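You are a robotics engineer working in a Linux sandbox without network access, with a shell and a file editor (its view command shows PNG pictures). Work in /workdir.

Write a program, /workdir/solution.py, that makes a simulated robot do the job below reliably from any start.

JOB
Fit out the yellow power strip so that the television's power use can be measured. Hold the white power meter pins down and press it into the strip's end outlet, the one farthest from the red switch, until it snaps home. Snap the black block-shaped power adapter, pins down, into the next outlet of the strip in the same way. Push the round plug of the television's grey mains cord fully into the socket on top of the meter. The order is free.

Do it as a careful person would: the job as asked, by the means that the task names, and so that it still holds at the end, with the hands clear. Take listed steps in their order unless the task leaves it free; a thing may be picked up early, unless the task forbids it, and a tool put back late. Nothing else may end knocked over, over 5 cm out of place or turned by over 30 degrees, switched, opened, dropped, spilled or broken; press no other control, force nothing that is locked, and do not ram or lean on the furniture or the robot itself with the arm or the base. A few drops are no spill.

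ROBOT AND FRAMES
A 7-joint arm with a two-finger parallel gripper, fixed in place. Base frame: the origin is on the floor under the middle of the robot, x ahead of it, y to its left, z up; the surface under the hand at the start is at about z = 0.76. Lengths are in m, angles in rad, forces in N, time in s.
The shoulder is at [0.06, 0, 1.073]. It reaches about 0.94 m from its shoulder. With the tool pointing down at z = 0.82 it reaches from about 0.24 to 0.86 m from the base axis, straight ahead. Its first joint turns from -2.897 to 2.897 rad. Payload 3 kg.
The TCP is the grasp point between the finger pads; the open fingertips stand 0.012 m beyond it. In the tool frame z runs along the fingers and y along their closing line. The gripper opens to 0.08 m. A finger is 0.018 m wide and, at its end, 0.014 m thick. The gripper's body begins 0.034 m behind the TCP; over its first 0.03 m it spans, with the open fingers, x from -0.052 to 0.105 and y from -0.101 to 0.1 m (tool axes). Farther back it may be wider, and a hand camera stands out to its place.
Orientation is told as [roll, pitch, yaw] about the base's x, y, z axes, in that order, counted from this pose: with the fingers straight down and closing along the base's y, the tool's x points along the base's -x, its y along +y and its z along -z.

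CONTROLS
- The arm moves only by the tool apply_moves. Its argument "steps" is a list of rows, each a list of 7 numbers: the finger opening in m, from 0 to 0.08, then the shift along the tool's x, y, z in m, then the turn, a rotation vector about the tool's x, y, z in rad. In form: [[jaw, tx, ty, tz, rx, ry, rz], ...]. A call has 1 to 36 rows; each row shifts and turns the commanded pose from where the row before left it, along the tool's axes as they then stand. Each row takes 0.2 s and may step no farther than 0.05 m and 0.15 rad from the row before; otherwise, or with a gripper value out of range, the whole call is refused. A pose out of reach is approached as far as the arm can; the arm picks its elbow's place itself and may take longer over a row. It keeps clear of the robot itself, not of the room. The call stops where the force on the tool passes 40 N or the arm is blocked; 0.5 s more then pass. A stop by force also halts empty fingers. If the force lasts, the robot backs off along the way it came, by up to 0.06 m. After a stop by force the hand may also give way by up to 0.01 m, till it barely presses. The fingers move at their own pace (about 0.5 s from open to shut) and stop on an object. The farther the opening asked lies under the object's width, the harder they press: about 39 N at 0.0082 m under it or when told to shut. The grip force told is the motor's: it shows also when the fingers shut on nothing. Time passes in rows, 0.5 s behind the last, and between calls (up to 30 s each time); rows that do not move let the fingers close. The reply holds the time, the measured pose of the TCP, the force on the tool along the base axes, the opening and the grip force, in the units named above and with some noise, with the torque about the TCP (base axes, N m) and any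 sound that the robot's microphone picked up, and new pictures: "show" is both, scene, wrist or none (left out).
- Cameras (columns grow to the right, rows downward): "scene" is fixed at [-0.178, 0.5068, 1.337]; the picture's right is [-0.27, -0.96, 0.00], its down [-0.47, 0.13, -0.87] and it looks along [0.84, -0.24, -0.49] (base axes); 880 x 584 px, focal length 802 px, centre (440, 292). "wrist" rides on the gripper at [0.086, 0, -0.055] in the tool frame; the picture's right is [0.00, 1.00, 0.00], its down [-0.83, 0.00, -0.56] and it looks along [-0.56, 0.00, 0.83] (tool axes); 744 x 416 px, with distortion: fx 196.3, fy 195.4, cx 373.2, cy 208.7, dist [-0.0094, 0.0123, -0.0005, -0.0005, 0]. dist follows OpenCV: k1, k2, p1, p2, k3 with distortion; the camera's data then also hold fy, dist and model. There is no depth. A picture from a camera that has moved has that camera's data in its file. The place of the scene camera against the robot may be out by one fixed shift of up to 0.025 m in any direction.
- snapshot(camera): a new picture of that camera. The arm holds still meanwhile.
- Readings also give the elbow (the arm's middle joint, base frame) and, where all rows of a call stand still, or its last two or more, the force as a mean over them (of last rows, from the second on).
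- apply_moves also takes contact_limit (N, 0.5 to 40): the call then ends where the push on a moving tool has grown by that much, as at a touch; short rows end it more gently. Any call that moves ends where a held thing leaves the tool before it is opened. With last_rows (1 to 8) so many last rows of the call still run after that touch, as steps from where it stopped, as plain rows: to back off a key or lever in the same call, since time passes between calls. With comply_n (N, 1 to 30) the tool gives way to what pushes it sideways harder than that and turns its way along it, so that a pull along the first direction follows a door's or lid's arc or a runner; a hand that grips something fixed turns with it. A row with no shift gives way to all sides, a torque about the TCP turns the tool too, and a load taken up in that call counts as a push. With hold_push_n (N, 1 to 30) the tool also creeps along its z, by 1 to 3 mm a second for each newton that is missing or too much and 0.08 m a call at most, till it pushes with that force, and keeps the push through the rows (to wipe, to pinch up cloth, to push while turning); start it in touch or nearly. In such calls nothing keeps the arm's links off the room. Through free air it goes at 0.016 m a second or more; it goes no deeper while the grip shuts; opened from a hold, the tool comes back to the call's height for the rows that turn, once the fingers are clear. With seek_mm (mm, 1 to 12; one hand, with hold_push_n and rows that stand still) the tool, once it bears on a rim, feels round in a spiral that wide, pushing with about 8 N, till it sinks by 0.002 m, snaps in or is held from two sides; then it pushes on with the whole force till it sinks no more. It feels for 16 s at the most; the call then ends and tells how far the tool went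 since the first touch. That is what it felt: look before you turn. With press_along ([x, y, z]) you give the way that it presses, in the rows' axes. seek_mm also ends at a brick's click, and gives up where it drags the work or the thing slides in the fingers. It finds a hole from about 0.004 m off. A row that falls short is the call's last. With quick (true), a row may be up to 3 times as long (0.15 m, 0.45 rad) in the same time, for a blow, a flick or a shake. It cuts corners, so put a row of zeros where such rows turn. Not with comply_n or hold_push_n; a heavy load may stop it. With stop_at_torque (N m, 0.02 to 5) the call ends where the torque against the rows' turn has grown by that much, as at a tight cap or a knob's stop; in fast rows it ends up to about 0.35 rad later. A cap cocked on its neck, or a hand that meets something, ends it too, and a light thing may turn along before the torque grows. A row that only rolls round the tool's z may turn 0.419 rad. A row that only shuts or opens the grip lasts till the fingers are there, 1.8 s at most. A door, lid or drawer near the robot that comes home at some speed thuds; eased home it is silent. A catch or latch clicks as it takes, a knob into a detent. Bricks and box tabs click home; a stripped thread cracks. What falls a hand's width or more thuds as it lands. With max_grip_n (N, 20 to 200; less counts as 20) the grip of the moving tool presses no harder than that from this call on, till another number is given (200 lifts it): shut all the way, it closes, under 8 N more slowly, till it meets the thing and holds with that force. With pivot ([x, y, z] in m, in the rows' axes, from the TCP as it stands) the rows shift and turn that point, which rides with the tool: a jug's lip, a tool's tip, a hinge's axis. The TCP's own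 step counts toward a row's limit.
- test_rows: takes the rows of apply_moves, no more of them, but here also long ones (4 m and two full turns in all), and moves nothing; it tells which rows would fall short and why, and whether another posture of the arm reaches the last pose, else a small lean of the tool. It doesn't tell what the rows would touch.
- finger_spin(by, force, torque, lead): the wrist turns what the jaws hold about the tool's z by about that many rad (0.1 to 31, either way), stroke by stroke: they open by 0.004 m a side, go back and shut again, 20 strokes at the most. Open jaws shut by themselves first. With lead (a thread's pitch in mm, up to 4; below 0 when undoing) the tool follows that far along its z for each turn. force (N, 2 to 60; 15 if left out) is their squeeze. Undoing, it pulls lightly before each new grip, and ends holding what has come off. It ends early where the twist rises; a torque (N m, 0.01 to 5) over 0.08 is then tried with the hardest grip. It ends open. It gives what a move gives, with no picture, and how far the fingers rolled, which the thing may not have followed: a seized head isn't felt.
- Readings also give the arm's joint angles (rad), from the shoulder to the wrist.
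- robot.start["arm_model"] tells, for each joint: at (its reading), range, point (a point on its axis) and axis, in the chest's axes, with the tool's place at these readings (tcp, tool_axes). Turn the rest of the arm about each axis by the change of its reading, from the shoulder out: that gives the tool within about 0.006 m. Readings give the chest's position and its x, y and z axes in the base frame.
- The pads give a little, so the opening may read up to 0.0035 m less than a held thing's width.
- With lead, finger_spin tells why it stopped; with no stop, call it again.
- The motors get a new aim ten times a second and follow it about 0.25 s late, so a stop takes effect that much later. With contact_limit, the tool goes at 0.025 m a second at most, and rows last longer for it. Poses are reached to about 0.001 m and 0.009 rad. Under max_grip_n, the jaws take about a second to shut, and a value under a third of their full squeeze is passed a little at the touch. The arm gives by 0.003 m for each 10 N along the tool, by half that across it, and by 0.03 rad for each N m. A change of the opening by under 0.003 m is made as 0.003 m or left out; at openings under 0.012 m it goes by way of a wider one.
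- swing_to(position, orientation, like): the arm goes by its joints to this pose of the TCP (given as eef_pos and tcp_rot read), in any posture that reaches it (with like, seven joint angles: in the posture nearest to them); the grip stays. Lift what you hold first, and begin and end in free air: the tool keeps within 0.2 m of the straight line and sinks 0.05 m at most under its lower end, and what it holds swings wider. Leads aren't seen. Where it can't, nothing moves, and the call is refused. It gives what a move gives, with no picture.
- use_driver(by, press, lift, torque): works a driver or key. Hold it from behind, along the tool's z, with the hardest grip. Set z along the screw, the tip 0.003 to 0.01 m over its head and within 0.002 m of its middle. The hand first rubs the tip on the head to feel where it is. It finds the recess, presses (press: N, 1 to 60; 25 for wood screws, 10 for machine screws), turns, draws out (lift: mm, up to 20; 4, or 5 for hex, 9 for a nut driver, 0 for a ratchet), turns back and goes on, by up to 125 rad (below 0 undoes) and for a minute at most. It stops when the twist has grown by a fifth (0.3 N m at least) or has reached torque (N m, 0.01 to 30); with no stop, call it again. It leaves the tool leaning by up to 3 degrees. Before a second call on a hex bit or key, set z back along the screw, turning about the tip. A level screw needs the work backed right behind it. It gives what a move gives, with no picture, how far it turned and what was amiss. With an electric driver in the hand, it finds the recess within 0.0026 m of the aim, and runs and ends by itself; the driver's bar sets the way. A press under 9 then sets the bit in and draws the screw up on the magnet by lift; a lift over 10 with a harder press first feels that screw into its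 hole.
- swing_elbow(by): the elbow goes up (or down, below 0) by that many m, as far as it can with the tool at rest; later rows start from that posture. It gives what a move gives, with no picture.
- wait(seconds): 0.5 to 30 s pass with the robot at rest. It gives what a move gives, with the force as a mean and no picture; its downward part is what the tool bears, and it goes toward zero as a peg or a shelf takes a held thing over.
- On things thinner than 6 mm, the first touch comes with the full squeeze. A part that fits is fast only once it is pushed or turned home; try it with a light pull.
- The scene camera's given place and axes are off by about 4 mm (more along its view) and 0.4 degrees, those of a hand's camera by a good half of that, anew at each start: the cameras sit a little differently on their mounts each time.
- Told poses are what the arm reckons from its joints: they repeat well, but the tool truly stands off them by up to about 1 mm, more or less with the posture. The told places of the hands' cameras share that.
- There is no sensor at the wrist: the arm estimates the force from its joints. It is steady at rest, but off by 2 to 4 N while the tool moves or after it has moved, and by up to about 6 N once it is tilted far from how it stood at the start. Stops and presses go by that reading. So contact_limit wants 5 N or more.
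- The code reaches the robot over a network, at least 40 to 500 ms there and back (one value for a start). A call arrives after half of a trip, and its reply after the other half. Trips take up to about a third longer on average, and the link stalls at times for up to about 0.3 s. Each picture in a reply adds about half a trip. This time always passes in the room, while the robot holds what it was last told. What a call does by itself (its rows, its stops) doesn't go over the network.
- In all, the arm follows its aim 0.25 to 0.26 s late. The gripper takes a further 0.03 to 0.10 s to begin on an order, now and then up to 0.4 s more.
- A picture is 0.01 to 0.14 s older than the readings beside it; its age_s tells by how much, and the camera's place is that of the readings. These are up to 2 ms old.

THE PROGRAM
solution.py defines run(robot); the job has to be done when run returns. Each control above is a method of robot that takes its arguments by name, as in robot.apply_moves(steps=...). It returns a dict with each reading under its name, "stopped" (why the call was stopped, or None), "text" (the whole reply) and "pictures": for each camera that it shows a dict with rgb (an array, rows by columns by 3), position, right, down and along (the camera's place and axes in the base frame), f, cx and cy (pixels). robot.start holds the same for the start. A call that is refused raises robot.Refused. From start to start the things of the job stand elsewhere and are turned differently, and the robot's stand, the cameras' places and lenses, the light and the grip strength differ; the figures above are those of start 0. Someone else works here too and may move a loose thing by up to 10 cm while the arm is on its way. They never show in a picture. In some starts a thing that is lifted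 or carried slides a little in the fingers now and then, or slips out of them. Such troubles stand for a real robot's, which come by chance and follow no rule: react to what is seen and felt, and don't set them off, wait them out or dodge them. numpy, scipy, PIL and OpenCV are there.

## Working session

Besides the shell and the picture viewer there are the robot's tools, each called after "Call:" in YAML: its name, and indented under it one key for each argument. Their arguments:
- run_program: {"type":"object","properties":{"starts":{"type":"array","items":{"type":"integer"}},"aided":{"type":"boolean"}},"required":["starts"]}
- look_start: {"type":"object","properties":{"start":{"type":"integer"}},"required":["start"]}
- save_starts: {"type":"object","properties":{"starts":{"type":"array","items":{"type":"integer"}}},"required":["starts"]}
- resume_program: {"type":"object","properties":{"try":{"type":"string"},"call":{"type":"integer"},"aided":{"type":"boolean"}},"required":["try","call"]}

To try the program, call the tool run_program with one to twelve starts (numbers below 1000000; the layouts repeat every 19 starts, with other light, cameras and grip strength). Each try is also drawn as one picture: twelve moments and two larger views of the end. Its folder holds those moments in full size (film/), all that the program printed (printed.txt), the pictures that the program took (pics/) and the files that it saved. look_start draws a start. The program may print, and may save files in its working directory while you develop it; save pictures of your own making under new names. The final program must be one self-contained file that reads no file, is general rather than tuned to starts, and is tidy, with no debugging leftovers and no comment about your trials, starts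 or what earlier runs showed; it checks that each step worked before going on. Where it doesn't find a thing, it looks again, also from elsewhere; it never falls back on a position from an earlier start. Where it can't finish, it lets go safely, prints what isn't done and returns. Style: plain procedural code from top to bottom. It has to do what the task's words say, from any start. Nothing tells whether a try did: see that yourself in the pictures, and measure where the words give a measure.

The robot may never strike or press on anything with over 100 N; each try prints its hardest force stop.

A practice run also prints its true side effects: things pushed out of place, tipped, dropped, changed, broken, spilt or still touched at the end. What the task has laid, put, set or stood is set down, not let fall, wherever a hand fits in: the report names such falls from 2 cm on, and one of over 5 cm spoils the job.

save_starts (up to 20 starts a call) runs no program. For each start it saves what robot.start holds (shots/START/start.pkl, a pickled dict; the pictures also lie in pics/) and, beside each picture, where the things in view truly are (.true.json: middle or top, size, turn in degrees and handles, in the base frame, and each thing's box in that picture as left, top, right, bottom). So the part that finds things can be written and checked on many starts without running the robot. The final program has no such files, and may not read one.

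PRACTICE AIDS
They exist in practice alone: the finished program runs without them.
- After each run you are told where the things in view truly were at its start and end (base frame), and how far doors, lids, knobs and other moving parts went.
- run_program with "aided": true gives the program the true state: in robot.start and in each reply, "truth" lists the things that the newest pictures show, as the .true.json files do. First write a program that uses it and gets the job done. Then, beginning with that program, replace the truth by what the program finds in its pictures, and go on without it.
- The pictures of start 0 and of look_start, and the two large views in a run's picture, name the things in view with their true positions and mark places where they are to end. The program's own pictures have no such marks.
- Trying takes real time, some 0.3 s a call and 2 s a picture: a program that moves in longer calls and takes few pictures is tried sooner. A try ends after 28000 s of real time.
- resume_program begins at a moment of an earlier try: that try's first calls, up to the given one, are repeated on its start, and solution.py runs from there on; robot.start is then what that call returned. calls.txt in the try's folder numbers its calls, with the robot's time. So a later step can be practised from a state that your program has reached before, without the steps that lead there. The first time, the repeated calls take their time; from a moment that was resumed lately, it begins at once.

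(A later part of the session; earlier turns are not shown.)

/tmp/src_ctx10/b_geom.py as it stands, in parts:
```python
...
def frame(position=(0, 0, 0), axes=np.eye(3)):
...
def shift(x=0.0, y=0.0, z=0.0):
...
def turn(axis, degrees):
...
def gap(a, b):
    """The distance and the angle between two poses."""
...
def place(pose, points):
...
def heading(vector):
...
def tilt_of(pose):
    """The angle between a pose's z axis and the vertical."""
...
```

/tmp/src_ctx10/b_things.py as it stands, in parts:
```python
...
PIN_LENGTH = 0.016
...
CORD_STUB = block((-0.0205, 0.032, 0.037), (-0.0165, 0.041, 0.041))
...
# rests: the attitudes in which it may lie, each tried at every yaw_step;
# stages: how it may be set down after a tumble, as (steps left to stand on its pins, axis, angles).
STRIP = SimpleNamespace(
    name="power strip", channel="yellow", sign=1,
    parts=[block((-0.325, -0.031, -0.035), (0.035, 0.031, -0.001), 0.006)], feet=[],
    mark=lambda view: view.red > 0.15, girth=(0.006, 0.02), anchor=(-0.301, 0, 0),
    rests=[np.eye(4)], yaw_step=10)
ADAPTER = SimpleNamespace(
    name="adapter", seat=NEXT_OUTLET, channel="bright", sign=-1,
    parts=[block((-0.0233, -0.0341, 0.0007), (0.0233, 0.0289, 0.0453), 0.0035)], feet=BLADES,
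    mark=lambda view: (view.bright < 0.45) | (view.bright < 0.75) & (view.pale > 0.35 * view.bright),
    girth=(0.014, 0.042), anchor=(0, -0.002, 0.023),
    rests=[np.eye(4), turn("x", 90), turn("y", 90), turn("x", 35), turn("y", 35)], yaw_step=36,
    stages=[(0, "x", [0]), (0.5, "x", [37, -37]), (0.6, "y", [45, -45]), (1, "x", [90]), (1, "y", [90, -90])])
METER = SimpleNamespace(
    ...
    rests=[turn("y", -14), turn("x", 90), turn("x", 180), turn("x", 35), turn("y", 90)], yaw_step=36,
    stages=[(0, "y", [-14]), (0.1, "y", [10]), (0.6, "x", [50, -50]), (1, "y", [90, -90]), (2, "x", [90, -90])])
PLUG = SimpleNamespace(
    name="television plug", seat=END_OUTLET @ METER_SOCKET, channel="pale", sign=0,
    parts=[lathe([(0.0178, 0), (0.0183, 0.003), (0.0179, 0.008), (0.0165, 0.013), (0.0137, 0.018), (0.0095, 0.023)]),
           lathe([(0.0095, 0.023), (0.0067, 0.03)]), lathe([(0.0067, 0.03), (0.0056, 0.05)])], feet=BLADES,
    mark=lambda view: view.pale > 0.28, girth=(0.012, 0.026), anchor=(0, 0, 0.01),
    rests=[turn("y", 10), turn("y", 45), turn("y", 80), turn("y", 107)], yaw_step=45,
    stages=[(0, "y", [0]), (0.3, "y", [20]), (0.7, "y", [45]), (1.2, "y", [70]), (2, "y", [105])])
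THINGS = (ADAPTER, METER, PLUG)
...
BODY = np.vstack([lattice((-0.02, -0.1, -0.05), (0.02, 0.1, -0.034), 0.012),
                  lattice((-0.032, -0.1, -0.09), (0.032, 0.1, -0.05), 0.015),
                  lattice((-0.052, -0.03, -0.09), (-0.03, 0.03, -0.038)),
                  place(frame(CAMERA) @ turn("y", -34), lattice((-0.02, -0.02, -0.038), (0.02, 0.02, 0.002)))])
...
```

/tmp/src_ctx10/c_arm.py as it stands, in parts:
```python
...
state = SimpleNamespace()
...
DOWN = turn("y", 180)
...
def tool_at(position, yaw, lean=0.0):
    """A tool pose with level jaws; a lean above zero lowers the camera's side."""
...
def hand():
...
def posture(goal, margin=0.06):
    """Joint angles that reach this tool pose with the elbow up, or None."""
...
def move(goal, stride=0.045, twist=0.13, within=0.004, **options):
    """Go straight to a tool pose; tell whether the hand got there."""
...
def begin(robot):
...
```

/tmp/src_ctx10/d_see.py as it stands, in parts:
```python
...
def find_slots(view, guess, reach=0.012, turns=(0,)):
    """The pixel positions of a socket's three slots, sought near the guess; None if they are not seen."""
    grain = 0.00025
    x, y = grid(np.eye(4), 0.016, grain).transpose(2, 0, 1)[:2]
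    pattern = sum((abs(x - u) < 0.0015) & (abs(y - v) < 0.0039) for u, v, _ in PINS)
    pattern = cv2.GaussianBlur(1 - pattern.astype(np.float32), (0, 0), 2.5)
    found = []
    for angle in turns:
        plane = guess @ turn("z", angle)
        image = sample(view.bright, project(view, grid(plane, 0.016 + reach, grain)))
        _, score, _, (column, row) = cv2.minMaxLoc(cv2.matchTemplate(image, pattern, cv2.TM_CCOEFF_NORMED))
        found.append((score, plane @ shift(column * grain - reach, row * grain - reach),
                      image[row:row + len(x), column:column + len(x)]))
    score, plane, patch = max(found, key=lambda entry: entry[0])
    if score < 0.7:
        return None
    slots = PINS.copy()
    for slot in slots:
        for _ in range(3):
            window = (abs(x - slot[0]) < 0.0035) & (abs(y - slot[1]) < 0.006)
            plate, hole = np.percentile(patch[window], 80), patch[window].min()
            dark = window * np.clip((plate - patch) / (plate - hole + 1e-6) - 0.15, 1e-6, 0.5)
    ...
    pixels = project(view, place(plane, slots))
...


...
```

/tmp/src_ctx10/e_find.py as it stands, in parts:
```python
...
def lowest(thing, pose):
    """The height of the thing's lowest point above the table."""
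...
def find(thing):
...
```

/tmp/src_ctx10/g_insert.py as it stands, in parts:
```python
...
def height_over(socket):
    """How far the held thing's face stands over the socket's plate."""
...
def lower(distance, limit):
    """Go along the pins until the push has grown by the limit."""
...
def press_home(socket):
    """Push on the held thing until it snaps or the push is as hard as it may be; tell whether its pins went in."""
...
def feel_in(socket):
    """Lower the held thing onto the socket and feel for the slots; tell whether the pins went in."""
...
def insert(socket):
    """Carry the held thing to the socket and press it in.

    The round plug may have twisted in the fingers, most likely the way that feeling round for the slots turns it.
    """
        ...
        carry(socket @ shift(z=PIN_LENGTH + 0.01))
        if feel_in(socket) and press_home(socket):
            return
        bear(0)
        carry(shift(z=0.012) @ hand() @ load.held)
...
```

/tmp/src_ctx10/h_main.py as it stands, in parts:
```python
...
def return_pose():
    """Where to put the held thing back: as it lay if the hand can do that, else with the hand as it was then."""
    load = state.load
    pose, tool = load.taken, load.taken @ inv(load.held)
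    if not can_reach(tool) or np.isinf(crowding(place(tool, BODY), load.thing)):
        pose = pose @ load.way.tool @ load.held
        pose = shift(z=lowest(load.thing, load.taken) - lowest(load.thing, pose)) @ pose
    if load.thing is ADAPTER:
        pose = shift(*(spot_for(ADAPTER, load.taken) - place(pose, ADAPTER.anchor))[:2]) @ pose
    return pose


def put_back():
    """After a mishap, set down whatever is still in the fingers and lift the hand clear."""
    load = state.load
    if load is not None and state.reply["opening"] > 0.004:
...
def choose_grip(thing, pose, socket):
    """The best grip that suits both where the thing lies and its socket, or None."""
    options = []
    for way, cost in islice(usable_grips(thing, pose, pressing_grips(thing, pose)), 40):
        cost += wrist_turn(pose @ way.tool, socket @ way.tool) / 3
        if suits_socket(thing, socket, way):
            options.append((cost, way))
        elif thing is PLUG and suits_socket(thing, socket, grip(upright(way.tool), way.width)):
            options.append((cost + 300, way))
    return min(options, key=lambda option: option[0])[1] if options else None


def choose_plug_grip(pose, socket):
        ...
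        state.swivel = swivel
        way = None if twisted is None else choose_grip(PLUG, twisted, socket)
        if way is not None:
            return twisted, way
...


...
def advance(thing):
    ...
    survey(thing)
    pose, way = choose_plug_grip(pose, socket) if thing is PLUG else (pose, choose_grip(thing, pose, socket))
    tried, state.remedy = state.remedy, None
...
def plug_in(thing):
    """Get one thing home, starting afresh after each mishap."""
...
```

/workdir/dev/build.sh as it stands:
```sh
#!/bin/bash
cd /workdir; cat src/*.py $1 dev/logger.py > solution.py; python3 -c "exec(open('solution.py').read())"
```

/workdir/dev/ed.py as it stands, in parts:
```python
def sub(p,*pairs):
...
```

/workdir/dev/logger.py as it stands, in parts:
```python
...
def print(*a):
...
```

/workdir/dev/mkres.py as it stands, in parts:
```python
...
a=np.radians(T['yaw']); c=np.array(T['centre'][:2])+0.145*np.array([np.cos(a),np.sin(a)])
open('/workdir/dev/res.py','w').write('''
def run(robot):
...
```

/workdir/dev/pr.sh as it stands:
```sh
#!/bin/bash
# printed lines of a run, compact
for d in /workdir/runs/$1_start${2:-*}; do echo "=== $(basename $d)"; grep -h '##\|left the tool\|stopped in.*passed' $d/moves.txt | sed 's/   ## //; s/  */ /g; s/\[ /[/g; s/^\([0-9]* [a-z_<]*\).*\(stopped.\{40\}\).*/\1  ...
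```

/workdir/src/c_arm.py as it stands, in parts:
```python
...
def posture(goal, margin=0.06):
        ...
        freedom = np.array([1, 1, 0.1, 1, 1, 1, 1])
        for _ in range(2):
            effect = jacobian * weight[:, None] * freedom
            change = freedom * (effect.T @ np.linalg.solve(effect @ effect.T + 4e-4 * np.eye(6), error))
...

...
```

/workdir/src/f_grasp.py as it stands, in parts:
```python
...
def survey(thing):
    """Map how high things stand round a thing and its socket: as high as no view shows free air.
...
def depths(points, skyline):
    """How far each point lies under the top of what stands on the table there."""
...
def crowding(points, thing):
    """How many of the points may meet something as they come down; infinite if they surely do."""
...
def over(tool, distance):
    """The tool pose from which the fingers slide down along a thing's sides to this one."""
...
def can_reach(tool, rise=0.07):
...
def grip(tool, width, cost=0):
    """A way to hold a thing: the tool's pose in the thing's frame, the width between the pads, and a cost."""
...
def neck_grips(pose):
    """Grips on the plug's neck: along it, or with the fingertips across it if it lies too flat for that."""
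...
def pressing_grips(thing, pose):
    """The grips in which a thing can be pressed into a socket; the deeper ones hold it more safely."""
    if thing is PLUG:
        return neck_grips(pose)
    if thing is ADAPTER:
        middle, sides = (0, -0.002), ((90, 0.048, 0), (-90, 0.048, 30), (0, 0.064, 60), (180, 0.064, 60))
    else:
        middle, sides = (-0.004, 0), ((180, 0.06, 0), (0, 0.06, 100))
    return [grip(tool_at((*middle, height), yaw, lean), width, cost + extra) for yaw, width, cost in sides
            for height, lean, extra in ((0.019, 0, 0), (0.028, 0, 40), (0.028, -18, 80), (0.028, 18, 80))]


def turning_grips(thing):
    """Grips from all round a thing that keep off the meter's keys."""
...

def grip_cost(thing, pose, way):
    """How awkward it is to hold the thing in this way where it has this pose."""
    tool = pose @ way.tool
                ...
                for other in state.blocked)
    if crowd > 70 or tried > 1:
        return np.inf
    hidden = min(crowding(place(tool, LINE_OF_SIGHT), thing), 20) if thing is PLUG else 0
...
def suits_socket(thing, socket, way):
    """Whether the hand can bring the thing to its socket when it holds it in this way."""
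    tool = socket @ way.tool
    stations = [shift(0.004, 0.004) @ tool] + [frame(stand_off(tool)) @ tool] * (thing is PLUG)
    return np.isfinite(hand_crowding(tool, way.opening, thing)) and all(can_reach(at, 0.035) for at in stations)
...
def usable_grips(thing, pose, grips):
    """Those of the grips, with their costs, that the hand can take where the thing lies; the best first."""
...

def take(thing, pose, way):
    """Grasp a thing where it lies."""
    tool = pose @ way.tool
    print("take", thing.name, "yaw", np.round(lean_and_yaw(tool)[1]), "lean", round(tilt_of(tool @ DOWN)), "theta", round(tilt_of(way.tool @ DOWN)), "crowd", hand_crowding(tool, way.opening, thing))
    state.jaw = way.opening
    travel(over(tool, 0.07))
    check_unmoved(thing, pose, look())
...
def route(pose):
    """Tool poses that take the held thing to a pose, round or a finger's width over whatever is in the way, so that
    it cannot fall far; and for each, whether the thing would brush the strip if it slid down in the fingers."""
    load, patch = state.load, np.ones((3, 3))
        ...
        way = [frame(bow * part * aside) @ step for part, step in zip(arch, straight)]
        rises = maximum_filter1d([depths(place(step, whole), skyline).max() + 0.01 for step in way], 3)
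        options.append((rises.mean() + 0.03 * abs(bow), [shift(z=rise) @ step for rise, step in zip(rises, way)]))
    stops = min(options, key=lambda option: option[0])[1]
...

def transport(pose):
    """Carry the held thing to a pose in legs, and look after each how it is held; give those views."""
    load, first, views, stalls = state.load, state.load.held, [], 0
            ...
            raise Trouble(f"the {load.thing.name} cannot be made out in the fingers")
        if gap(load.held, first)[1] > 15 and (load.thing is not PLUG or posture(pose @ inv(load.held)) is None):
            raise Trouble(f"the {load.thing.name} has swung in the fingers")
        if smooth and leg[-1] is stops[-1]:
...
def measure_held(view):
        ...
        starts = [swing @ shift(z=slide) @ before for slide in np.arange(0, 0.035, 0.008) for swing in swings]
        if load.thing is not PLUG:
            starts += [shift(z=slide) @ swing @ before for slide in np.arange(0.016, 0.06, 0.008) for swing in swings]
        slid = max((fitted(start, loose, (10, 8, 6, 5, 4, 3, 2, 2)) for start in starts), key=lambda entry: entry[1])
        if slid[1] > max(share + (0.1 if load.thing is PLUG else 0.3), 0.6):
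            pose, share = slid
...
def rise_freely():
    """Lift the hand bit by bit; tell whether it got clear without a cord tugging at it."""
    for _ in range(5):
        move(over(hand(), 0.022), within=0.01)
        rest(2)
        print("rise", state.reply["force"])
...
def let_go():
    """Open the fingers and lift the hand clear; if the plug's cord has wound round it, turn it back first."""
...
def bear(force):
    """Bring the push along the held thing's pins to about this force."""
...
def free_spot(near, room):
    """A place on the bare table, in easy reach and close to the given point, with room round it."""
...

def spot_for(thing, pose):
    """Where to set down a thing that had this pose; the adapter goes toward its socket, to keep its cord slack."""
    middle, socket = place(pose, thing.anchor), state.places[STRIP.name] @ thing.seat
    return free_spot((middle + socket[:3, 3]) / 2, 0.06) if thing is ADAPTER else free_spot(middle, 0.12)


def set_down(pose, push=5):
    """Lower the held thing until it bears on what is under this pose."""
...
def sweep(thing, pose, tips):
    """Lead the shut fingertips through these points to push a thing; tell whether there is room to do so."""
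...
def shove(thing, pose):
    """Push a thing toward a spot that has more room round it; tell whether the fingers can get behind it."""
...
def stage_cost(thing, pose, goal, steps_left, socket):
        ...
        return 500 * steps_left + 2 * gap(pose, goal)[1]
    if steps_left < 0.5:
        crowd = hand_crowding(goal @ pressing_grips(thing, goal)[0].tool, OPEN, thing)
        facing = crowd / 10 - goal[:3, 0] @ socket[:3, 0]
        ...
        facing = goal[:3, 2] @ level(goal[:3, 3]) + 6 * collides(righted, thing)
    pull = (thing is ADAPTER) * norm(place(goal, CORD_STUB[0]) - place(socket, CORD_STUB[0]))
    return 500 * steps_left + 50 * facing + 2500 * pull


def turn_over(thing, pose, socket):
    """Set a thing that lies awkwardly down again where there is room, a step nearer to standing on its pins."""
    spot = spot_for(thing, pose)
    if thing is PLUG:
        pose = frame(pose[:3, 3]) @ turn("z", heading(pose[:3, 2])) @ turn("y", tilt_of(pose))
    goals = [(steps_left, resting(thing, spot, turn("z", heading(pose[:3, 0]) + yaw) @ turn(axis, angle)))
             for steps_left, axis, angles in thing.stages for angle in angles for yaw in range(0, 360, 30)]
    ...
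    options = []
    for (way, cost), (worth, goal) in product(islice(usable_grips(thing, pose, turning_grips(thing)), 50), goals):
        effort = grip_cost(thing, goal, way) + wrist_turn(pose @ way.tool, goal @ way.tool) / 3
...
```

```bash
cd /workdir; cp -r src /tmp/src_ctx11; cat dev/ed.py; cat > /tmp/e1.py <<'E'
import sys; sys.path.insert(0,'/workdir/dev')
from ed import sub
sub('b_things.py',
('''    stages=[(0, "x", [0]), (0.5, "x", [37, -37]), (0.6, "y", [45, -45]), (1, "x", [90]), (1, "y", [90, -90])])''',
'''    stages=[(0, "x", [37, -37]), (0.5, "y", [90, -90]), (0.5, "x", [90]), (1.6, "x", [0])],
    room=0.075, clearance=0.022)'''),
('''(1, "y", [90, -90]), (2, "x", [90, -90])])''','''(1, "y", [90, -90]), (2, "x", [90, -90])],
    room=0.12, clearance=0.01)'''),
('''(1.2, "y", [70]), (2, "y", [105])])''','''(1.2, "y", [70]), (2, "y", [105])],
    room=0.12, clearance=0.01)'''),
('''# stages: how it may be set down after a tumble, as (steps left to stand on its pins, axis, angles).''',
'''# stages: how it may be set down after a tumble, as (steps likely left, axis, angles), and room: with how much round it;
# clearance: how high it is carried over what is in its way.'''))
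sub('f_grasp.py',
('''    """The grips in which a thing can be pressed into a socket; the deeper ones hold it more safely."""
    if thing is PLUG:
        return neck_grips(pose)
    if thing is ADAPTER:
        middle, sides = (0, -0.002), ((90, 0.048, 0), (-90, 0.048, 30), (0, 0.064, 60), (180, 0.064, 60))
    else:
        middle, sides = (-0.004, 0), ((180, 0.06, 0), (0, 0.06, 100))
    return [grip(tool_at((*middle, height), yaw, lean), width, cost + extra) for yaw, width, cost in sides
            for height, lean, extra in ((0.019, 0, 0), (0.028, 0, 40), (0.028, -18, 80), (0.028, 18, 80))]
''','''    """The grips in which a thing can be brought into a socket; the deeper ones hold it more safely.

    The adapter also has slanting ones, for when it lies on its side.
    """
    if thing is PLUG:
        return neck_grips(pose)
    if thing is ADAPTER:
        middle, sides = (0, -0.002), ((90, 0.048, 0), (-90, 0.048, 30), (0, 0.064, 60), (180, 0.064, 60))
        slants = (-0.013, 0.018, 180, -56), (0.008, 0.022, 0, -56), (0.008, 0.031, 180, 34)
    else:
        middle, sides, slants = (-0.004, 0), ((180, 0.06, 0), (0, 0.06, 100)), ()
    grips = [grip(tool_at((*middle, height), yaw, lean), width, cost + extra) for yaw, width, cost in sides
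             for height, lean, extra in ((0.019, 0, 0), (0.028, 0, 40), (0.028, -18, 80), (0.028, 18, 80))]
    return grips + [grip(tool_at((x, middle[1], height), yaw, lean), 0.064, 250) for x, height, yaw, lean in slants]


def too_slant(thing, tool):
    """Whether a grip, given in the thing's frame, can only stand the adapter in its socket and not press it home."""
    return thing is ADAPTER and (tilt_of(tool @ DOWN) > 25 or norm(tool[:2, 3]) > 0.016)
'''),
('''def grip_cost(thing, pose, way):
''','''def meets_stub(pose, way):
    """Whether a finger would land on the stub of the adapter's cord as it comes down to this grip."""
    lowering = [over(pose @ way.tool, height) for height in np.arange(0, 0.05, 0.005)]
    x, y, z = np.vstack([place(inv(tool) @ pose, CORD_STUB) for tool in lowering]).T
    return np.any((abs(x) < 0.011) & (abs(y) > way.width / 2) & (z < 0.014))


def grip_cost(thing, pose, way):
'''),
('''    if crowd > 70 or tried > 1:
''','''    if crowd > 70 or tried > 1 or thing is ADAPTER and meets_stub(pose, way):
'''),
('''    tool = socket @ way.tool
    stations''','''    tool = socket @ shift(z=PIN_LENGTH / 2 * too_slant(thing, way.tool)) @ way.tool
    stations'''),
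('''round or a finger's width over whatever is in the way, so that
    it cannot fall far; and for each,''','''round or low over whatever is in the way, so that
    it cannot fall far; and for each,'''),
('''        rises = maximum_filter1d([depths(place(step, whole), skyline).max() + 0.01 for step in way], 3)
''','''        rises = maximum_filter1d([depths(place(step, whole), skyline).max() for step in way], 3) + load.thing.clearance
'''),
('''        if gap(load.held, first)[1] > 15 and (load.thing is not PLUG or posture(pose @ inv(load.held)) is None):
''','''        if gap(load.held, first)[1] > 15 and not can_bring(pose):
'''),
('''def transport(pose):
''','''def can_bring(pose):
    """Whether the hand reaches, and has room, to bring the thing to this pose as it holds it now."""
    tool = pose @ inv(state.load.held)
    return posture(tool) is not None and np.isfinite(crowding(place(tool, BODY), state.load.thing))


def transport(pose):
'''),
('''    if load.thing is not PLUG:
        move(over(hand(), 0.07), stride=0.02, within=0.01)
    elif''','''    if load.thing is not PLUG:
        move(hand() @ shift(z=-0.045), stride=0.02, within=0.01, contact_limit=10)
        move(over(hand(), 0.03), within=0.01)
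    elif'''),
('''def spot_for(thing, pose):
    """Where to set down a thing that had this pose; the adapter goes toward its socket, to keep its cord slack."""
    middle, socket = place(pose, thing.anchor), state.places[STRIP.name] @ thing.seat
    return free_spot((middle + socket[:3, 3]) / 2, 0.06) if thing is ADAPTER else free_spot(middle, 0.12)


''',''),
('''    if steps_left < 0.5:
        crowd =''','''    if thing is ADAPTER:
        pull = norm(place(goal, CORD_STUB[0]) - place(socket, CORD_STUB[0]))
        return 500 * steps_left + 2500 * pull + min(choose_grip(thing, goal, socket)[1], 1000)
    if steps_left < 0.5:
        crowd ='''),
('''    pull = (thing is ADAPTER) * norm(place(goal, CORD_STUB[0]) - place(socket, CORD_STUB[0]))
    return 500 * steps_left + 50 * facing + 2500 * pull
''','''    return 500 * steps_left + 50 * facing
'''),
('''def turn_over(thing, pose, socket):
    """Set a thing that lies awkwardly down again where there is room, a step nearer to standing on its pins."""
    spot = spot_for(thing, pose)
    if thing is PLUG:
        pose = frame(pose[:3, 3]) @ turn("z", heading(pose[:3, 2])) @ turn("y", tilt_of(pose))
''','''def best_stage(thing, pose, grips):
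    """One of the grips, given with their costs, and the pose in which it best sets the thing down; or None."""
    socket, spot = state.places[STRIP.name] @ thing.seat, free_spot(place(pose, thing.anchor), thing.room)
'''),
('''product(islice(usable_grips(thing, pose, turning_grips(thing)), 50), goals):''','''product(grips, goals):'''),
('''            take(thing, pose, way)
            set_down(goal)
            let_go()
            return
    if not shove(thing, pose):
''','''            return way, goal
    return None


def turn_over(thing, pose):
    """Set a thing that lies awkwardly down again where there is room, a step nearer to being ready."""
    if thing is PLUG:
        pose = frame(pose[:3, 3]) @ turn("z", heading(pose[:3, 2])) @ turn("y", tilt_of(pose))
    stage = best_stage(thing, pose, islice(usable_grips(thing, pose, turning_grips(thing)), 50))
    if stage is not None:
        take(thing, pose, stage[0])
        set_down(stage[1])
        let_go()
    elif not shove(thing, pose):
'''))
sub('g_insert.py',
('''        if feel_in(socket) and press_home(socket):
            return
''','''        entered = feel_in(socket)
        if entered and too_slant(load.thing, inv(load.held)):
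            lower(max(height_over(socket) - PIN_LENGTH / 2, 0) + 0.003, 12)
            bear(0)
            return
        if entered and press_home(socket):
            return
'''),
('''    """Carry the held thing to the socket and press it in.

''','''    """Carry the held thing to the socket and press it in, or only stand it there if it needs a better grip for that.

'''))
sub('h_main.py',
('''    """Where to put the held thing back: as it lay if the hand can do that, else with the hand as it was then."""
    load = state.load
    pose, tool = load.taken, load.taken @ inv(load.held)
    if not can_reach(tool) or np.isinf(crowding(place(tool, BODY), load.thing)):
        pose = pose @ load.way.tool @ load.held
        pose = shift(z=lowest(load.thing, load.taken) - lowest(load.thing, pose)) @ pose
    if load.thing is ADAPTER:
        pose = shift(*(spot_for(ADAPTER, load.taken) - place(pose, ADAPTER.anchor))[:2]) @ pose
    return pose
''','''    """Where to put the held thing back: as it lay if the hand can do that, else with the hand as it was then.

    The adapter is rather laid down leaning, because its cord easily topples it off its pins.
    """
    load = state.load
    if load.thing is ADAPTER:
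        stage = best_stage(ADAPTER, hand() @ load.held, [(grip(inv(load.held), load.way.width), 0)])
        if stage is not None:
            return stage[1]
    if can_bring(load.taken):
        return load.taken
    pose = load.taken @ load.way.tool @ load.held
    return shift(z=lowest(load.thing, load.taken) - lowest(load.thing, pose)) @ pose
'''),
('''    """The best grip that suits both where the thing lies and its socket, or None."""
    options = []
''','''    """The best grip that suits both where the thing lies and its socket, or None; and its cost."""
    options = [(None, np.inf)]
'''),
('options.append((cost, way))','options.append((way, cost))'),
('options.append((cost + 300, way))','options.append((way, cost + 300))'),
('''    return min(options, key=lambda option: option[0])[1] if options else None
''','''    return min(options, key=lambda option: option[1])
'''),
('choose_grip(PLUG, twisted, socket)\n','choose_grip(PLUG, twisted, socket)[0]\n'),
('(pose, choose_grip(thing, pose, socket))','(pose, choose_grip(thing, pose, socket)[0])'),
('turn_over(thing, pose, socket)','turn_over(thing, pose)'),
('''    for _ in range(5):
        try:
            advance''','''    for _ in range(8):
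        try:
            advance'''),
('''    for _ in range(3):
        for thing in THINGS:''','''    for _ in range(2):
        for thing in THINGS:'''))
E
python3 /tmp/e1.py; cat dev/mkres.py; sed -n 1,60p src/d_see.py
```

```text
def sub(p,*pairs):
    p='/workdir/src/'+p; s=open(p).read()
    for a,b in pairs:
        if isinstance(a,tuple):
            i=s.index(a[0]); j=s.index(a[1],i) if a[1] else len(s); s=s[:i]+b+s[j:]
        else:
            assert a in s,a; s=s.replace(a,b)
    open(p,'w').write(s)
# mkres.py run start call : dev script that resumes the plug step with the calibration of that try
from lib import *
run,s=int(sys.argv[1]),int(sys.argv[2])
L=pickle.load(open('/workdir/runs/%03d_start%d/log.pkl'%(run,s),'rb'))
m=[k['mount'] for w,k,r in L if 'mount' in k][0]
T=[x for w,k,r in L[:int(sys.argv[3])] for x in r.get('truth') or [] if x['name']=='power board'][-1]
import re
a=np.radians(T['yaw']); c=np.array(T['centre'][:2])+0.145*np.array([np.cos(a),np.sin(a)])
open('/workdir/dev/res.py','w').write('''
def run(robot):
    global _CAP; _CAP=%s
    S=dict(robot.start); S.setdefault('arm_model',%r)
    robot.start=S
    begin(robot); state.mount=np.array(%r); state.table=0.7605; state.calibrated=True
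    state.home=[ADAPTER,METER]; note(STRIP,shift(%f,%f,0.7955)@turn('z',%f))
    %s
    plug_in(PLUG); print('DONE',len(state.home))
'''%(sys.argv[4] if len(sys.argv)>4 else 200,L[0][2]['arm_model'],m.tolist(),c[0],c[1],T['yaw'],sys.argv[5] if len(sys.argv)>5 else ''))
# ---------------------------------------------------------------- seeing

def project(view, points):
    """Pixel positions of points given in the base frame."""
    seen = place(inv(view.told @ state.mount), points)
    return seen[..., :2] / np.maximum(seen[..., 2:], 0.005) * view.lens.diagonal()[:2] + view.lens[:2, 2]


def sample(image, pixels):
    pixels = np.atleast_3d(pixels).astype(np.float32)
    return cv2.remap(image, pixels, None, cv2.INTER_LINEAR)


def cover(view, parts):
    """A mask of the pixels that these convex parts, given in the base frame, cover."""
    mask = np.zeros(view.rgb.shape[:2], np.uint8)
    for part in parts:
        hull = cv2.convexHull(np.round(np.clip(project(view, part), -3e3, 3e3) * 16).astype(np.int32))
        cv2.fillConvexPoly(mask, hull, 1, shift=4)
    return mask


def view_of(reply):
    """The hand camera's picture, with colour channels that are scaled to the table's colour.

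    clear marks what the hand does not hide; room tells how far down from the ceiling each line of sight is free.
    """
    picture = reply["pictures"]["wrist"]
    axes = Rotation.from_matrix(np.transpose([picture[key] for key in ("right", "down", "along")])).as_matrix()
    lens = np.array([[picture["f"], 0, picture["cx"]], [0, picture["fy"], picture["cy"]], [0, 0, 1]])
    raw = picture["rgb"].astype(np.float32)
    source, _ = cv2.initUndistortRectifyMap(lens, np.array(picture["dist"]), None, lens, raw.shape[1::-1], cv2.CV_32FC2)
    view = SimpleNamespace(rgb=cv2.remap(raw, source, None, cv2.INTER_CUBIC), lens=lens,
                           told=frame(picture["position"], axes), tool=tool_of(reply))
    red, green, blue = cv2.split(cv2.GaussianBlur(view.rgb, (0, 0), 0.7))
    teal = (green > 1.4 * red) & (blue > 1.3 * red) & (green > 30)
    table = np.median(view.rgb[teal], axis=0) if teal.any() else np.array([35.0, 110.0, 100.0])
    view.bright = np.maximum(green, red) / table[1]
    view.pale = np.maximum(np.minimum(red, blue) - green * table[0] / table[1], 0) / (table[1] - table[0])
    view.yellow = np.maximum(np.minimum(red, green) - blue, 0) / table[1]
    view.red = np.maximum(red - 1.5 * np.maximum(green, blue), 0) / table[1]
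    fingers = [(part + [0, reply["opening"] / 2, 0]) * [1, side, 1] for part in FINGER for side in (-1, 1)]
    hidden = cover(view, [place(view.tool, part) for part in fingers])
    hidden[int(project(view, place(view.tool, PALM_EDGE))[1]):] = 1
    view.clear = cv2.erode(sample(np.ones_like(hidden), source) * (1 - hidden), np.ones((5, 5)), borderValue=0)
    bare = (view.pale < 0.3 * view.bright) & (blue > 0.6 * green) & (view.bright > 0.4)
    room = np.where(bare, CEILING, (view.yellow > 0.35) * (CEILING - PLATE_HEIGHT))
    view.room = cv2.erode(np.float32(view.clear * room), np.ones((3, 3)))
    return view


def look(tool=None):
    if tool is not None:
        travel(tool)
    rest(1, show="wrist")
    view = view_of(state.reply)
    if tool is not None:
        state.views.append(view)
    return view
```

```bash
cd /workdir; cat > dev/topple.py <<'E'

def run(robot):
    global _CAP; _CAP=420
    begin(robot); state.task='x'
    find(STRIP); pose=find(ADAPTER); survey(ADAPTER)
    k=int(robot.start['eef_pos'][0]*1e4+robot.start['eef_pos'][1]*1e4+.5)%5
    d=(pose@turn('z',(0,180,0,180,270)[k]))[:3,0]
    top=place(pose,(0,-0.002,0.036))
    print('TOPPLE',k,sweep(ADAPTER,pose,[top+d*a for a in np.arange(-0.05,0.006 if k<4 else -0.012,0.006)]))
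    plug_in(ADAPTER); print('DONE',len(state.home)); _b.print('DONE',len(state.home),len(state.robot.log))
E
dev/build.sh dev/topple.py
```

```text
(no output)
```

Call:
run_program:
  starts: [3023,3024,3025,3026,3027,3028]
  aided: true

```text
start 3023: the program ran to its end; ended at 471 s after 258 calls; force stops 0; side effects: none; picture: runs/060_start3023/film.png
truly, at the start (base frame, m): second board outlet middle [0.564, 0.57, 0.794], turned -33.0 degrees; right board outlet middle [0.671, 0.5, 0.794], turned -33.0 degrees; television plug middle [0.629, 0.297, 0.793], turned -51.0 degrees; meter outlet middle [0.498, 0.336, 0.82], turned -52.0 degrees
truly, at the end (base frame, m): right board outlet middle [0.669, 0.5, 0.794], turned -33.0 degrees; television plug middle [0.629, 0.297, 0.793], turned -51.0 degrees; meter outlet middle [0.498, 0.336, 0.82], turned -52.0 degrees; power adapter middle [0.561, 0.567, 0.811], turned -33.0 degrees; power board middle [0.548, 0.579, 0.777], turned -33.0 degrees; power board switch middle [0.417, 0.664, 0.796], turned to 12.0 degrees (shut -12.0, open 12.0); meter mode key middle [0.473, 0.4, 0.804], slid to -0.0 (shut 0.0, open 0.001); meter reset key middle [0.487, 0.381, 0.81], slid to -0.0 (shut 0.0, open 0.001); power meter middle [0.48, 0.359, 0.782], turned -52.0 degrees; coiled av lead middle [0.515, 0.808, 0.806], turned -53.0 degrees; gamepad plug middle [0.826, 0.521, 0.791], turned -91.0 degrees; phono plug middle [0.786, 0.727, 0.765], turned -33.0 degrees; gamepad cord middle [0.843, 0.595, 0.767]; phono plug middle [0.802, 0.75, 0.765], turned -25.0 degrees; short white lead middle [0.487, 0.888, 0.806]; adapter cord middle [0.843, 0.702, 0.772]
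truly, parts that move: power board switch turns from -12 (shut) to 12 (open) degrees: 12 at the start, 12 to 12 on the way, 12 at the end; meter mode key slides from 0 (shut) to 1 (open) mm: -0 at the start, -0 to -0 on the way, -0 at the end; meter reset key slides from 0 (shut) to 1 (open) mm: -0 at the start, -0 to -0 on the way, -0 at the end; console power switch slides from 0 (shut) to 12 (open) mm: 12 at the start, 12 to 12 on the way, 12 at the end; console reset button slides from 0 (shut) to 3 (open) mm: -0 at the start, -0 to -0 on the way, -0 at the end; universal remote mute key slides from 0 (shut) to 1 (open) mm: -0 at the start, -0 to -0 on the way, -0 at the end
DONE 1 259

start 3024: the program ran to its end; ended at 335 s after 196 calls; force stops 0; side effects: none; picture: runs/060_start3024/film.png
truly, at the start (base frame, m): second board outlet middle [0.493, 0.57, 0.794], turned -33.0 degrees; right board outlet middle [0.6, 0.5, 0.794], turned -33.0 degrees; television plug middle [0.774, 0.25, 0.793], turned 108.0 degrees; meter outlet middle [0.427, 0.336, 0.82], turned -52.0 degrees; meter mode key middle [0.402, 0.4, 0.804], slid to -0.0 (shut 0.0, open 0.001); power adapter middle [0.379, 0.506, 0.791], turned -45.0 degrees; meter reset key middle [0.416, 0.381, 0.81], slid to -0.0 (shut 0.0, open 0.001); power meter middle [0.409, 0.359, 0.782], turned -52.0 degrees
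truly, at the end (base frame, m): right board outlet middle [0.597, 0.496, 0.794], turned -34.0 degrees; television plug middle [0.774, 0.25, 0.793], turned 108.0 degrees; meter outlet middle [0.427, 0.336, 0.82], turned -52.0 degrees; power adapter middle [0.488, 0.564, 0.811], turned -34.0 degrees; power board middle [0.476, 0.576, 0.777], turned -34.0 degrees; meter mode key middle [0.402, 0.4, 0.804], slid to -0.0 (shut 0.0, open 0.001); meter reset key middle [0.416, 0.381, 0.81], slid to -0.0 (shut 0.0, open 0.001); power meter middle [0.409, 0.359, 0.782], turned -52.0 degrees; coiled av lead middle [0.444, 0.808, 0.806], turned -53.0 degrees; gamepad plug middle [0.756, 0.521, 0.791], turned -91.0 degrees; gamepad cord middle [0.772, 0.595, 0.767]; phono plug middle [0.718, 0.736, 0.765], turned -35.0 degrees; phono plug middle [0.731, 0.75, 0.765], turned -26.0 degrees; short white lead middle [0.416, 0.888, 0.806]; coiled lead middle [0.502, 0.905, 0.808], turned -37.0 degrees; disc player middle [0.445, 0.891, 0.779], turned -52.0 degrees
truly, parts that move: meter mode key slides from 0 (shut) to 1 (open) mm: -0 at the start, -0 to -0 on the way, -0 at the end; meter reset key slides from 0 (shut) to 1 (open) mm: -0 at the start, -0 to -0 on the way, -0 at the end; power board switch turns from -12 (shut) to 12 (open) degrees: 12 at the start, 12 to 12 on the way, 12 at the end; console power switch slides from 0 (shut) to 12 (open) mm: 12 at the start, 12 to 12 on the way, 12 at the end; console reset button slides from 0 (shut) to 3 (open) mm: -0 at the start, -0 to -0 on the way, -0 at the end
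DONE 1 197

start 3025: the program ran to its end; ended at 487 s after 250 calls; force stops 0; side effects: none; picture: runs/060_start3025/film.png
truly, at the start (base frame, m): second board outlet middle [0.564, 0.57, 0.794], turned -33.0 degrees; right board outlet middle [0.671, 0.5, 0.794], turned -33.0 degrees; television plug middle [0.636, 0.24, 0.784], turned -172.0 degrees; meter outlet middle [0.498, 0.336, 0.82], turned -52.0 degrees; meter reset key middle [0.487, 0.381, 0.81], slid to -0.0 (shut 0.0, open 0.001); power meter middle [0.48, 0.359, 0.782], turned -52.0 degrees; meter mode key middle [0.473, 0.4, 0.804], slid to -0.0 (shut 0.0, open 0.001); power adapter middle [0.45, 0.506, 0.791], turned -45.0 degrees
truly, at the end (base frame, m): right board outlet middle [0.67, 0.501, 0.794], turned -33.0 degrees; television plug middle [0.636, 0.24, 0.784], turned -172.0 degrees; meter outlet middle [0.498, 0.336, 0.82], turned -52.0 degrees; power adapter middle [0.561, 0.568, 0.811], turned -33.0 degrees; power board middle [0.548, 0.58, 0.777], turned -33.0 degrees; power board switch middle [0.417, 0.665, 0.796], turned to 12.0 degrees (shut -12.0, open 12.0); meter mode key middle [0.473, 0.4, 0.804], slid to -0.0 (shut 0.0, open 0.001); meter reset key middle [0.487, 0.381, 0.81], slid to -0.0 (shut 0.0, open 0.001); power meter middle [0.48, 0.359, 0.782], turned -52.0 degrees; coiled av lead middle [0.515, 0.808, 0.806], turned -53.0 degrees; gamepad plug middle [0.826, 0.521, 0.791], turned -91.0 degrees; gamepad cord middle [0.843, 0.595, 0.767]; phono plug middle [0.789, 0.735, 0.765], turned -36.0 degrees; phono plug middle [0.802, 0.75, 0.765], turned -27.0 degrees; short white lead middle [0.487, 0.888, 0.806]; coiled lead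 middle [0.573, 0.905, 0.808], turned -37.0 degrees
truly, parts that move: meter reset key slides from 0 (shut) to 1 (open) mm: -0 at the start, -0 to -0 on the way, -0 at the end; meter mode key slides from 0 (shut) to 1 (open) mm: -0 at the start, -0 to -0 on the way, -0 at the end; power board switch turns from -12 (shut) to 12 (open) degrees: 12 at the start, 12 to 12 on the way, 12 at the end; universal remote mute key slides from 0 (shut) to 1 (open) mm: -0 at the start, -0 to -0 on the way, -0 at the end; console power switch slides from 0 (shut) to 12 (open) mm: 12 at the start, 12 to 12 on the way, 12 at the end; console reset button slides from 0 (shut) to 3 (open) mm: -0 at the start, -0 to -0 on the way, -0 at the end; universal remote louder key slides from 0 (shut) to 1 (open) mm: -0 at the start, -0 to -0 on the way, -0 at the end
DONE 1 251

start 3026: the program ran to its end; ended at 452 s after 254 calls; force stops 0; side effects: none; picture: runs/060_start3026/film.png
truly, at the start (base frame, m): second board outlet middle [0.528, 0.605, 0.794], turned -33.0 degrees; right board outlet middle [0.635, 0.536, 0.794], turned -33.0 degrees; television plug middle [0.695, 0.335, 0.794], turned 168.0 degrees; meter outlet middle [0.462, 0.372, 0.82], turned -52.0 degrees; dust brush middle [0.0, 0.778, 0.778], turned -31.0 degrees; power adapter middle [0.414, 0.542, 0.791], turned -45.0 degrees; power board switch middle [0.383, 0.699, 0.796], turned to 12.0 degrees (shut -12.0, open 12.0); meter mode key middle [0.437, 0.435, 0.804], slid to -0.0 (shut 0.0, open 0.001)
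truly, at the end (base frame, m): right board outlet middle [0.635, 0.536, 0.794], turned -33.0 degrees; television plug middle [0.695, 0.335, 0.794], turned 168.0 degrees; meter outlet middle [0.462, 0.372, 0.82], turned -52.0 degrees; power adapter middle [0.526, 0.603, 0.811], turned -33.0 degrees; power board middle [0.514, 0.615, 0.777], turned -33.0 degrees; power board switch middle [0.382, 0.699, 0.796], turned to 12.0 degrees (shut -12.0, open 12.0); meter mode key middle [0.437, 0.435, 0.804], slid to -0.0 (shut 0.0, open 0.001); meter reset key middle [0.451, 0.417, 0.81], slid to -0.0 (shut 0.0, open 0.001); power meter middle [0.445, 0.394, 0.782], turned -52.0 degrees; coiled av lead middle [0.479, 0.844, 0.806], turned -53.0 degrees; gamepad plug middle [0.791, 0.557, 0.791], turned -91.0 degrees; phono plug middle [0.753, 0.768, 0.765], turned -31.0 degrees; gamepad cord middle [0.808, 0.63, 0.767]; phono plug middle [0.766, 0.785, 0.765], turned -25.0 degrees; universal remote mute key middle [0.762, 0.807, 0.779], slid to -0.0 (shut 0.0, open 0.001); short white lead middle [0.451, 0.924, 0.806]
truly, parts that move: power board switch turns from -12 (shut) to 12 (open) degrees: 12 at the start, 12 to 12 on the way, 12 at the end; meter mode key slides from 0 (shut) to 1 (open) mm: -0 at the start, -0 to -0 on the way, -0 at the end; meter reset key slides from 0 (shut) to 1 (open) mm: -0 at the start, -0 to -0 on the way, -0 at the end; console power switch slides from 0 (shut) to 12 (open) mm: 12 at the start, 12 to 12 on the way, 12 at the end; console reset button slides from 0 (shut) to 3 (open) mm: -0 at the start, -0 to -0 on the way, -0 at the end; universal remote mute key slides from 0 (shut) to 1 (open) mm: -0 at the start, -0 to -0 on the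 way, -0 at the end
DONE 1 255

start 3027: the program ran to its end; ended at 337 s after 196 calls; force stops 0; side effects: none; picture: runs/060_start3027/film.png
truly, at the start (base frame, m): second board outlet middle [0.458, 0.535, 0.794], turned -33.0 degrees; right board outlet middle [0.565, 0.465, 0.794], turned -33.0 degrees; television plug middle [0.54, 0.33, 0.783], turned 62.0 degrees; meter outlet middle [0.391, 0.301, 0.82], turned -52.0 degrees; meter reset key middle [0.381, 0.346, 0.81], slid to -0.0 (shut 0.0, open 0.001); meter mode key middle [0.366, 0.364, 0.804], slid to -0.0 (shut 0.0, open 0.001); power meter middle [0.374, 0.323, 0.782], turned -52.0 degrees; power adapter middle [0.344, 0.471, 0.791], turned -45.0 degrees; power board middle [0.443, 0.544, 0.777], turned -33.0 degrees; power board switch middle [0.312, 0.628, 0.796], turned to 12.0 degrees (shut -12.0, open 12.0)
truly, at the end (base frame, m): right board outlet middle [0.564, 0.464, 0.794], turned -33.0 degrees; television plug middle [0.54, 0.33, 0.783], turned 62.0 degrees; meter outlet middle [0.391, 0.301, 0.82], turned -52.0 degrees; power adapter middle [0.454, 0.532, 0.811], turned -33.0 degrees; power board middle [0.442, 0.543, 0.777], turned -33.0 degrees; meter mode key middle [0.366, 0.364, 0.804], slid to -0.0 (shut 0.0, open 0.001); meter reset key middle [0.381, 0.346, 0.81], slid to -0.0 (shut 0.0, open 0.001); power meter middle [0.374, 0.323, 0.782], turned -52.0 degrees; coiled av lead middle [0.409, 0.773, 0.806], turned -53.0 degrees; gamepad plug middle [0.72, 0.486, 0.791], turned -91.0 degrees; gamepad cord middle [0.737, 0.559, 0.767]; phono plug middle [0.682, 0.7, 0.765], turned -35.0 degrees; phono plug middle [0.696, 0.715, 0.765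], turned -26.0 degrees; coiled lead middle [0.467, 0.87, 0.808], turned -37.0 degrees; disc player middle [0.41, 0.856, 0.779], turned -52.0 degrees; adapter cord middle [0.755, 0.659, 0.771]
truly, parts that move: meter reset key slides from 0 (shut) to 1 (open) mm: -0 at the start, -0 to -0 on the way, -0 at the end; meter mode key slides from 0 (shut) to 1 (open) mm: -0 at the start, -0 to -0 on the way, -0 at the end; power board switch turns from -12 (shut) to 12 (open) degrees: 12 at the start, 12 to 12 on the way, 12 at the end; console power switch slides from 0 (shut) to 12 (open) mm: 12 at the start, 12 to 12 on the way, 12 at the end; console reset button slides from 0 (shut) to 3 (open) mm: -0 at the start, -0 to -0 on the way, -0 at the end; universal remote mute key slides from 0 (shut) to 1 (open) mm: -0 at the start, -0 to -0 on the way, -0 at the end
DONE 1 197

start 3028: the program ran to its end; ended at 364 s after 198 calls; force stops 0; side effects: none; picture: runs/060_start3028/film.png
truly, at the start (base frame, m): second board outlet middle [0.493, 0.57, 0.794], turned -33.0 degrees; right board outlet middle [0.6, 0.5, 0.794], turned -33.0 degrees; television plug middle [0.601, 0.347, 0.783], turned 63.0 degrees; meter outlet middle [0.427, 0.337, 0.82], turned -52.0 degrees; meter mode key middle [0.402, 0.4, 0.804], slid to -0.0 (shut 0.0, open 0.001); meter reset key middle [0.416, 0.382, 0.81], slid to -0.0 (shut 0.0, open 0.001); power adapter middle [0.379, 0.506, 0.791], turned -45.0 degrees; power meter middle [0.409, 0.359, 0.782], turned -52.0 degrees
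truly, at the end (base frame, m): right board outlet middle [0.6, 0.501, 0.794], turned -33.0 degrees; television plug middle [0.601, 0.347, 0.783], turned 63.0 degrees; meter outlet middle [0.427, 0.337, 0.82], turned -52.0 degrees; power adapter middle [0.49, 0.568, 0.811], turned -33.0 degrees; power board middle [0.478, 0.58, 0.777], turned -33.0 degrees; power board switch middle [0.347, 0.664, 0.796], turned to 12.0 degrees (shut -12.0, open 12.0); meter mode key middle [0.402, 0.4, 0.804], slid to -0.0 (shut 0.0, open 0.001); meter reset key middle [0.416, 0.382, 0.81], slid to -0.0 (shut 0.0, open 0.001); power meter middle [0.409, 0.359, 0.782], turned -52.0 degrees; coiled av lead middle [0.444, 0.808, 0.806], turned -53.0 degrees; gamepad plug middle [0.756, 0.521, 0.791], turned -91.0 degrees; gamepad cord middle [0.772, 0.595, 0.767]; phono plug middle [0.717, 0.736, 0.765], turned -35.0 degrees; phono plug middle [0.731, 0.75, 0.765], turned -26.0 degrees; short white lead middle [0.416, 0.888, 0.806]; coiled lead middle [0.502, 0.905, 0.808], turned -37.0 degrees
truly, parts that move: meter mode key slides from 0 (shut) to 1 (open) mm: -0 at the start, -0 to -0 on the way, -0 at the end; meter reset key slides from 0 (shut) to 1 (open) mm: -0 at the start, -0 to -0 on the way, -0 at the end; power board switch turns from -12 (shut) to 12 (open) degrees: 12 at the start, 12 to 12 on the way, 12 at the end; universal remote mute key slides from 0 (shut) to 1 (open) mm: -0 at the start, -0 to -0 on the way, -0 at the end; console power switch slides from 0 (shut) to 12 (open) mm: 12 at the start, 12 to 12 on the way, 12 at the end; console reset button slides from 0 (shut) to 3 (open) mm: -0 at the start, -0 to -0 on the way, -0 at the end; universal remote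 louder key slides from 0 (shut) to 1 (open) mm: -0 at the start, -0 to -0 on the way, -0 at the end
DONE 1 199
```

```bash
cd /workdir; dev/pr.sh 060 '*' '^depth\|^unmoved\|^in socket\|^signs\|^transport\|^still\|^held 0.9\|^held 1' | cut -c1-150
```

```text
=== 060_start3023
STRIP (array([0.67 , 0.499]), np.float64(-33.0))
inspect adapter 0.82 [0.449 0.505 0.798] 0 -0.001
TOPPLE 4 True
inspect adapter 0.89 [0.412 0.536 0.784] 89 -0.0
inspect adapter 0.8 [0.413 0.536 0.784] 90 -0.0
turn over 1064 90 -> 90 [0.41 0.536 0.76 ] lean 0
take adapter yaw 117.0 lean 0 theta 90 crowd 0
held 0.89 [0.1 -0.9 1.2 0.1 1.2 0.2]
inspect adapter 0.84 [0.41 0.537 0.783] 89 -0.001
take adapter yaw 169.0 lean 55 theta 34 crowd 2
socket 0 [0.1 0. 0. 0. 0. 0.8]
touch 19.0
seek [-2.8 -2.5 8.7 1.2 0.4 -0.4] it sank and bears again, or is held from t
take adapter yaw 57.0 lean 5 theta 0 crowd 0
press 32 snap -0.1 [-3.1, -10.1, 26.7]
DONE 1
=== 060_start3024
STRIP (array([0.599, 0.501]), np.float64(-33.0))
inspect adapter 0.85 [0.378 0.507 0.8 ] 0 -0.0
TOPPLE 3 True
inspect adapter 0.9 [0.341 0.542 0.792] 89 0.001
inspect adapter 0.88 [0.341 0.543 0.792] 90 0.001
take adapter yaw 118.0 lean 57 theta 34 crowd 0
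socket 0 [1. -0.4 0. 0. 0. -0.1]
touch 17.7
seek [-2. -5.7 7.9 1.1 -0. 0.2] it sank and bears again, or is held from t
STRIP (array([0.596, 0.497]), np.float64(-33.6))
take adapter yaw 56.0 lean 4 theta 0 crowd 0
press 32 snap 1.8 [3.8, 3.3, 0.7]
DONE 1
=== 060_start3025
STRIP (array([0.671, 0.5 ]), np.float64(-33.1))
inspect adapter 0.86 [0.45 0.507 0.798] 1 -0.0
TOPPLE 0 True
inspect adapter 0.76 [0.491 0.47 0.784] 90 -0.0
inspect adapter 0.73 [0.491 0.469 0.784] 90 -0.0
turn over 856 90 -> 90 [0.46 0.506 0.76 ] lean 11
take adapter yaw -41.0 lean 12 theta 101 crowd 3
held 0.75 [-0.2 -0.7 -0.2 0.2 1.6 0.1]
inspect adapter 0.85 [0.461 0.505 0.783] 89 -0.0
take adapter yaw 132.0 lean 33 theta 56 crowd 0
held 0.85 [0.4 1. 1.2 0.3 -0.3 0.2]
socket 0 [0.4 1. 0. 0. 0. -0.4]
touch 17.7
seek [-3.4 -2.3 7.9 0.4 -0.8 0.3] it sank and bears again, or is held from t
take adapter yaw 57.0 lean 4 theta 0 crowd 0
press 32 snap -1.2 [0.8, -1.8, 1.8]
DONE 1
=== 060_start3026
STRIP (array([0.634, 0.535]), np.float64(-32.9))
inspect adapter 0.82 [0.413 0.541 0.799] 1 -0.0
TOPPLE 4 True
inspect adapter 0.89 [0.373 0.573 0.784] 91 -0.0
inspect adapter 0.75 [0.373 0.573 0.784] 90 -0.0
turn over 1060 90 -> 90 [0.369 0.571 0.76 ] lean 0
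take adapter yaw -54.0 lean 0 theta 90 crowd 0
inspect adapter 0.88 [0.37 0.571 0.784] 89 -0.0
take adapter yaw 171.0 lean 55 theta 34 crowd 0
socket 0 [-0.2 0.6 0. 0. 0. 0.6]
touch 20.3
seek [-0.9 -2.2 9.3 1.4 0.9 -1.7] it sank and bears again, or is held from t
take adapter yaw 57.0 lean 3 theta 0 crowd 0
press 32 snap 1.2 [-6.5, -8.1, 27.1]
DONE 1
=== 060_start3027
STRIP (array([0.564, 0.464]), np.float64(-32.8))
inspect adapter 0.85 [0.343 0.47 0.799] 0 -0.0
TOPPLE 1 True
inspect adapter 0.89 [0.304 0.505 0.79 ] 91 0.001
inspect adapter 0.88 [0.303 0.506 0.79 ] 90 0.001
take adapter yaw 119.0 lean 57 theta 34 crowd 0
socket 0 [-0. 0.2 0. 0. 0. 0.9]
touch 17.8
seek [-1.7 -1.2 7.6 0.7 -0.3 -0.6] it sank and bears again, or is held from t
take adapter yaw 57.0 lean 2 theta 0 crowd 0
press 32 snap 0.5 [2.7, 0.8, 3.1]
DONE 1
=== 060_start3028
STRIP (array([0.6 , 0.499]), np.float64(-33.2))
inspect adapter 0.83 [0.379 0.505 0.799] 1 -0.0
TOPPLE 1 True
inspect adapter 0.91 [0.34 0.539 0.789] 90 0.001
inspect adapter 0.87 [0.34 0.538 0.789] 90 0.001
take adapter yaw 122.0 lean 56 theta 34 crowd 0
held 0.88 [-1.2 0.1 1.3 -0.2 0.3 0.1]
held 0.87 [-0.5 -0.3 0.5 -0. -0. 0. ]
socket 0 [0.5 -0.2 0. 0. 0. 0.4]
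touch 18.0
seek [-2.7 -1.5 8.8 0.5 -0.6 -0.1] it sank and bears again, or is held from t
take adapter yaw 57.0 lean 2 theta 0 crowd 0
press 32 snap -1.4 [-1.6, -10.7, 25.7]
DONE 1
```

```bash
cd /workdir; sed -i 's/(0,180,0,180,270)\[k\]/(0,20,-20,90,-70)[k]/; s/0.006 if k<4 else -0.012/0.006 if k<3 else -0.022/' dev/topple.py; dev/build.sh dev/topple.py
```

```text
(no output)
```

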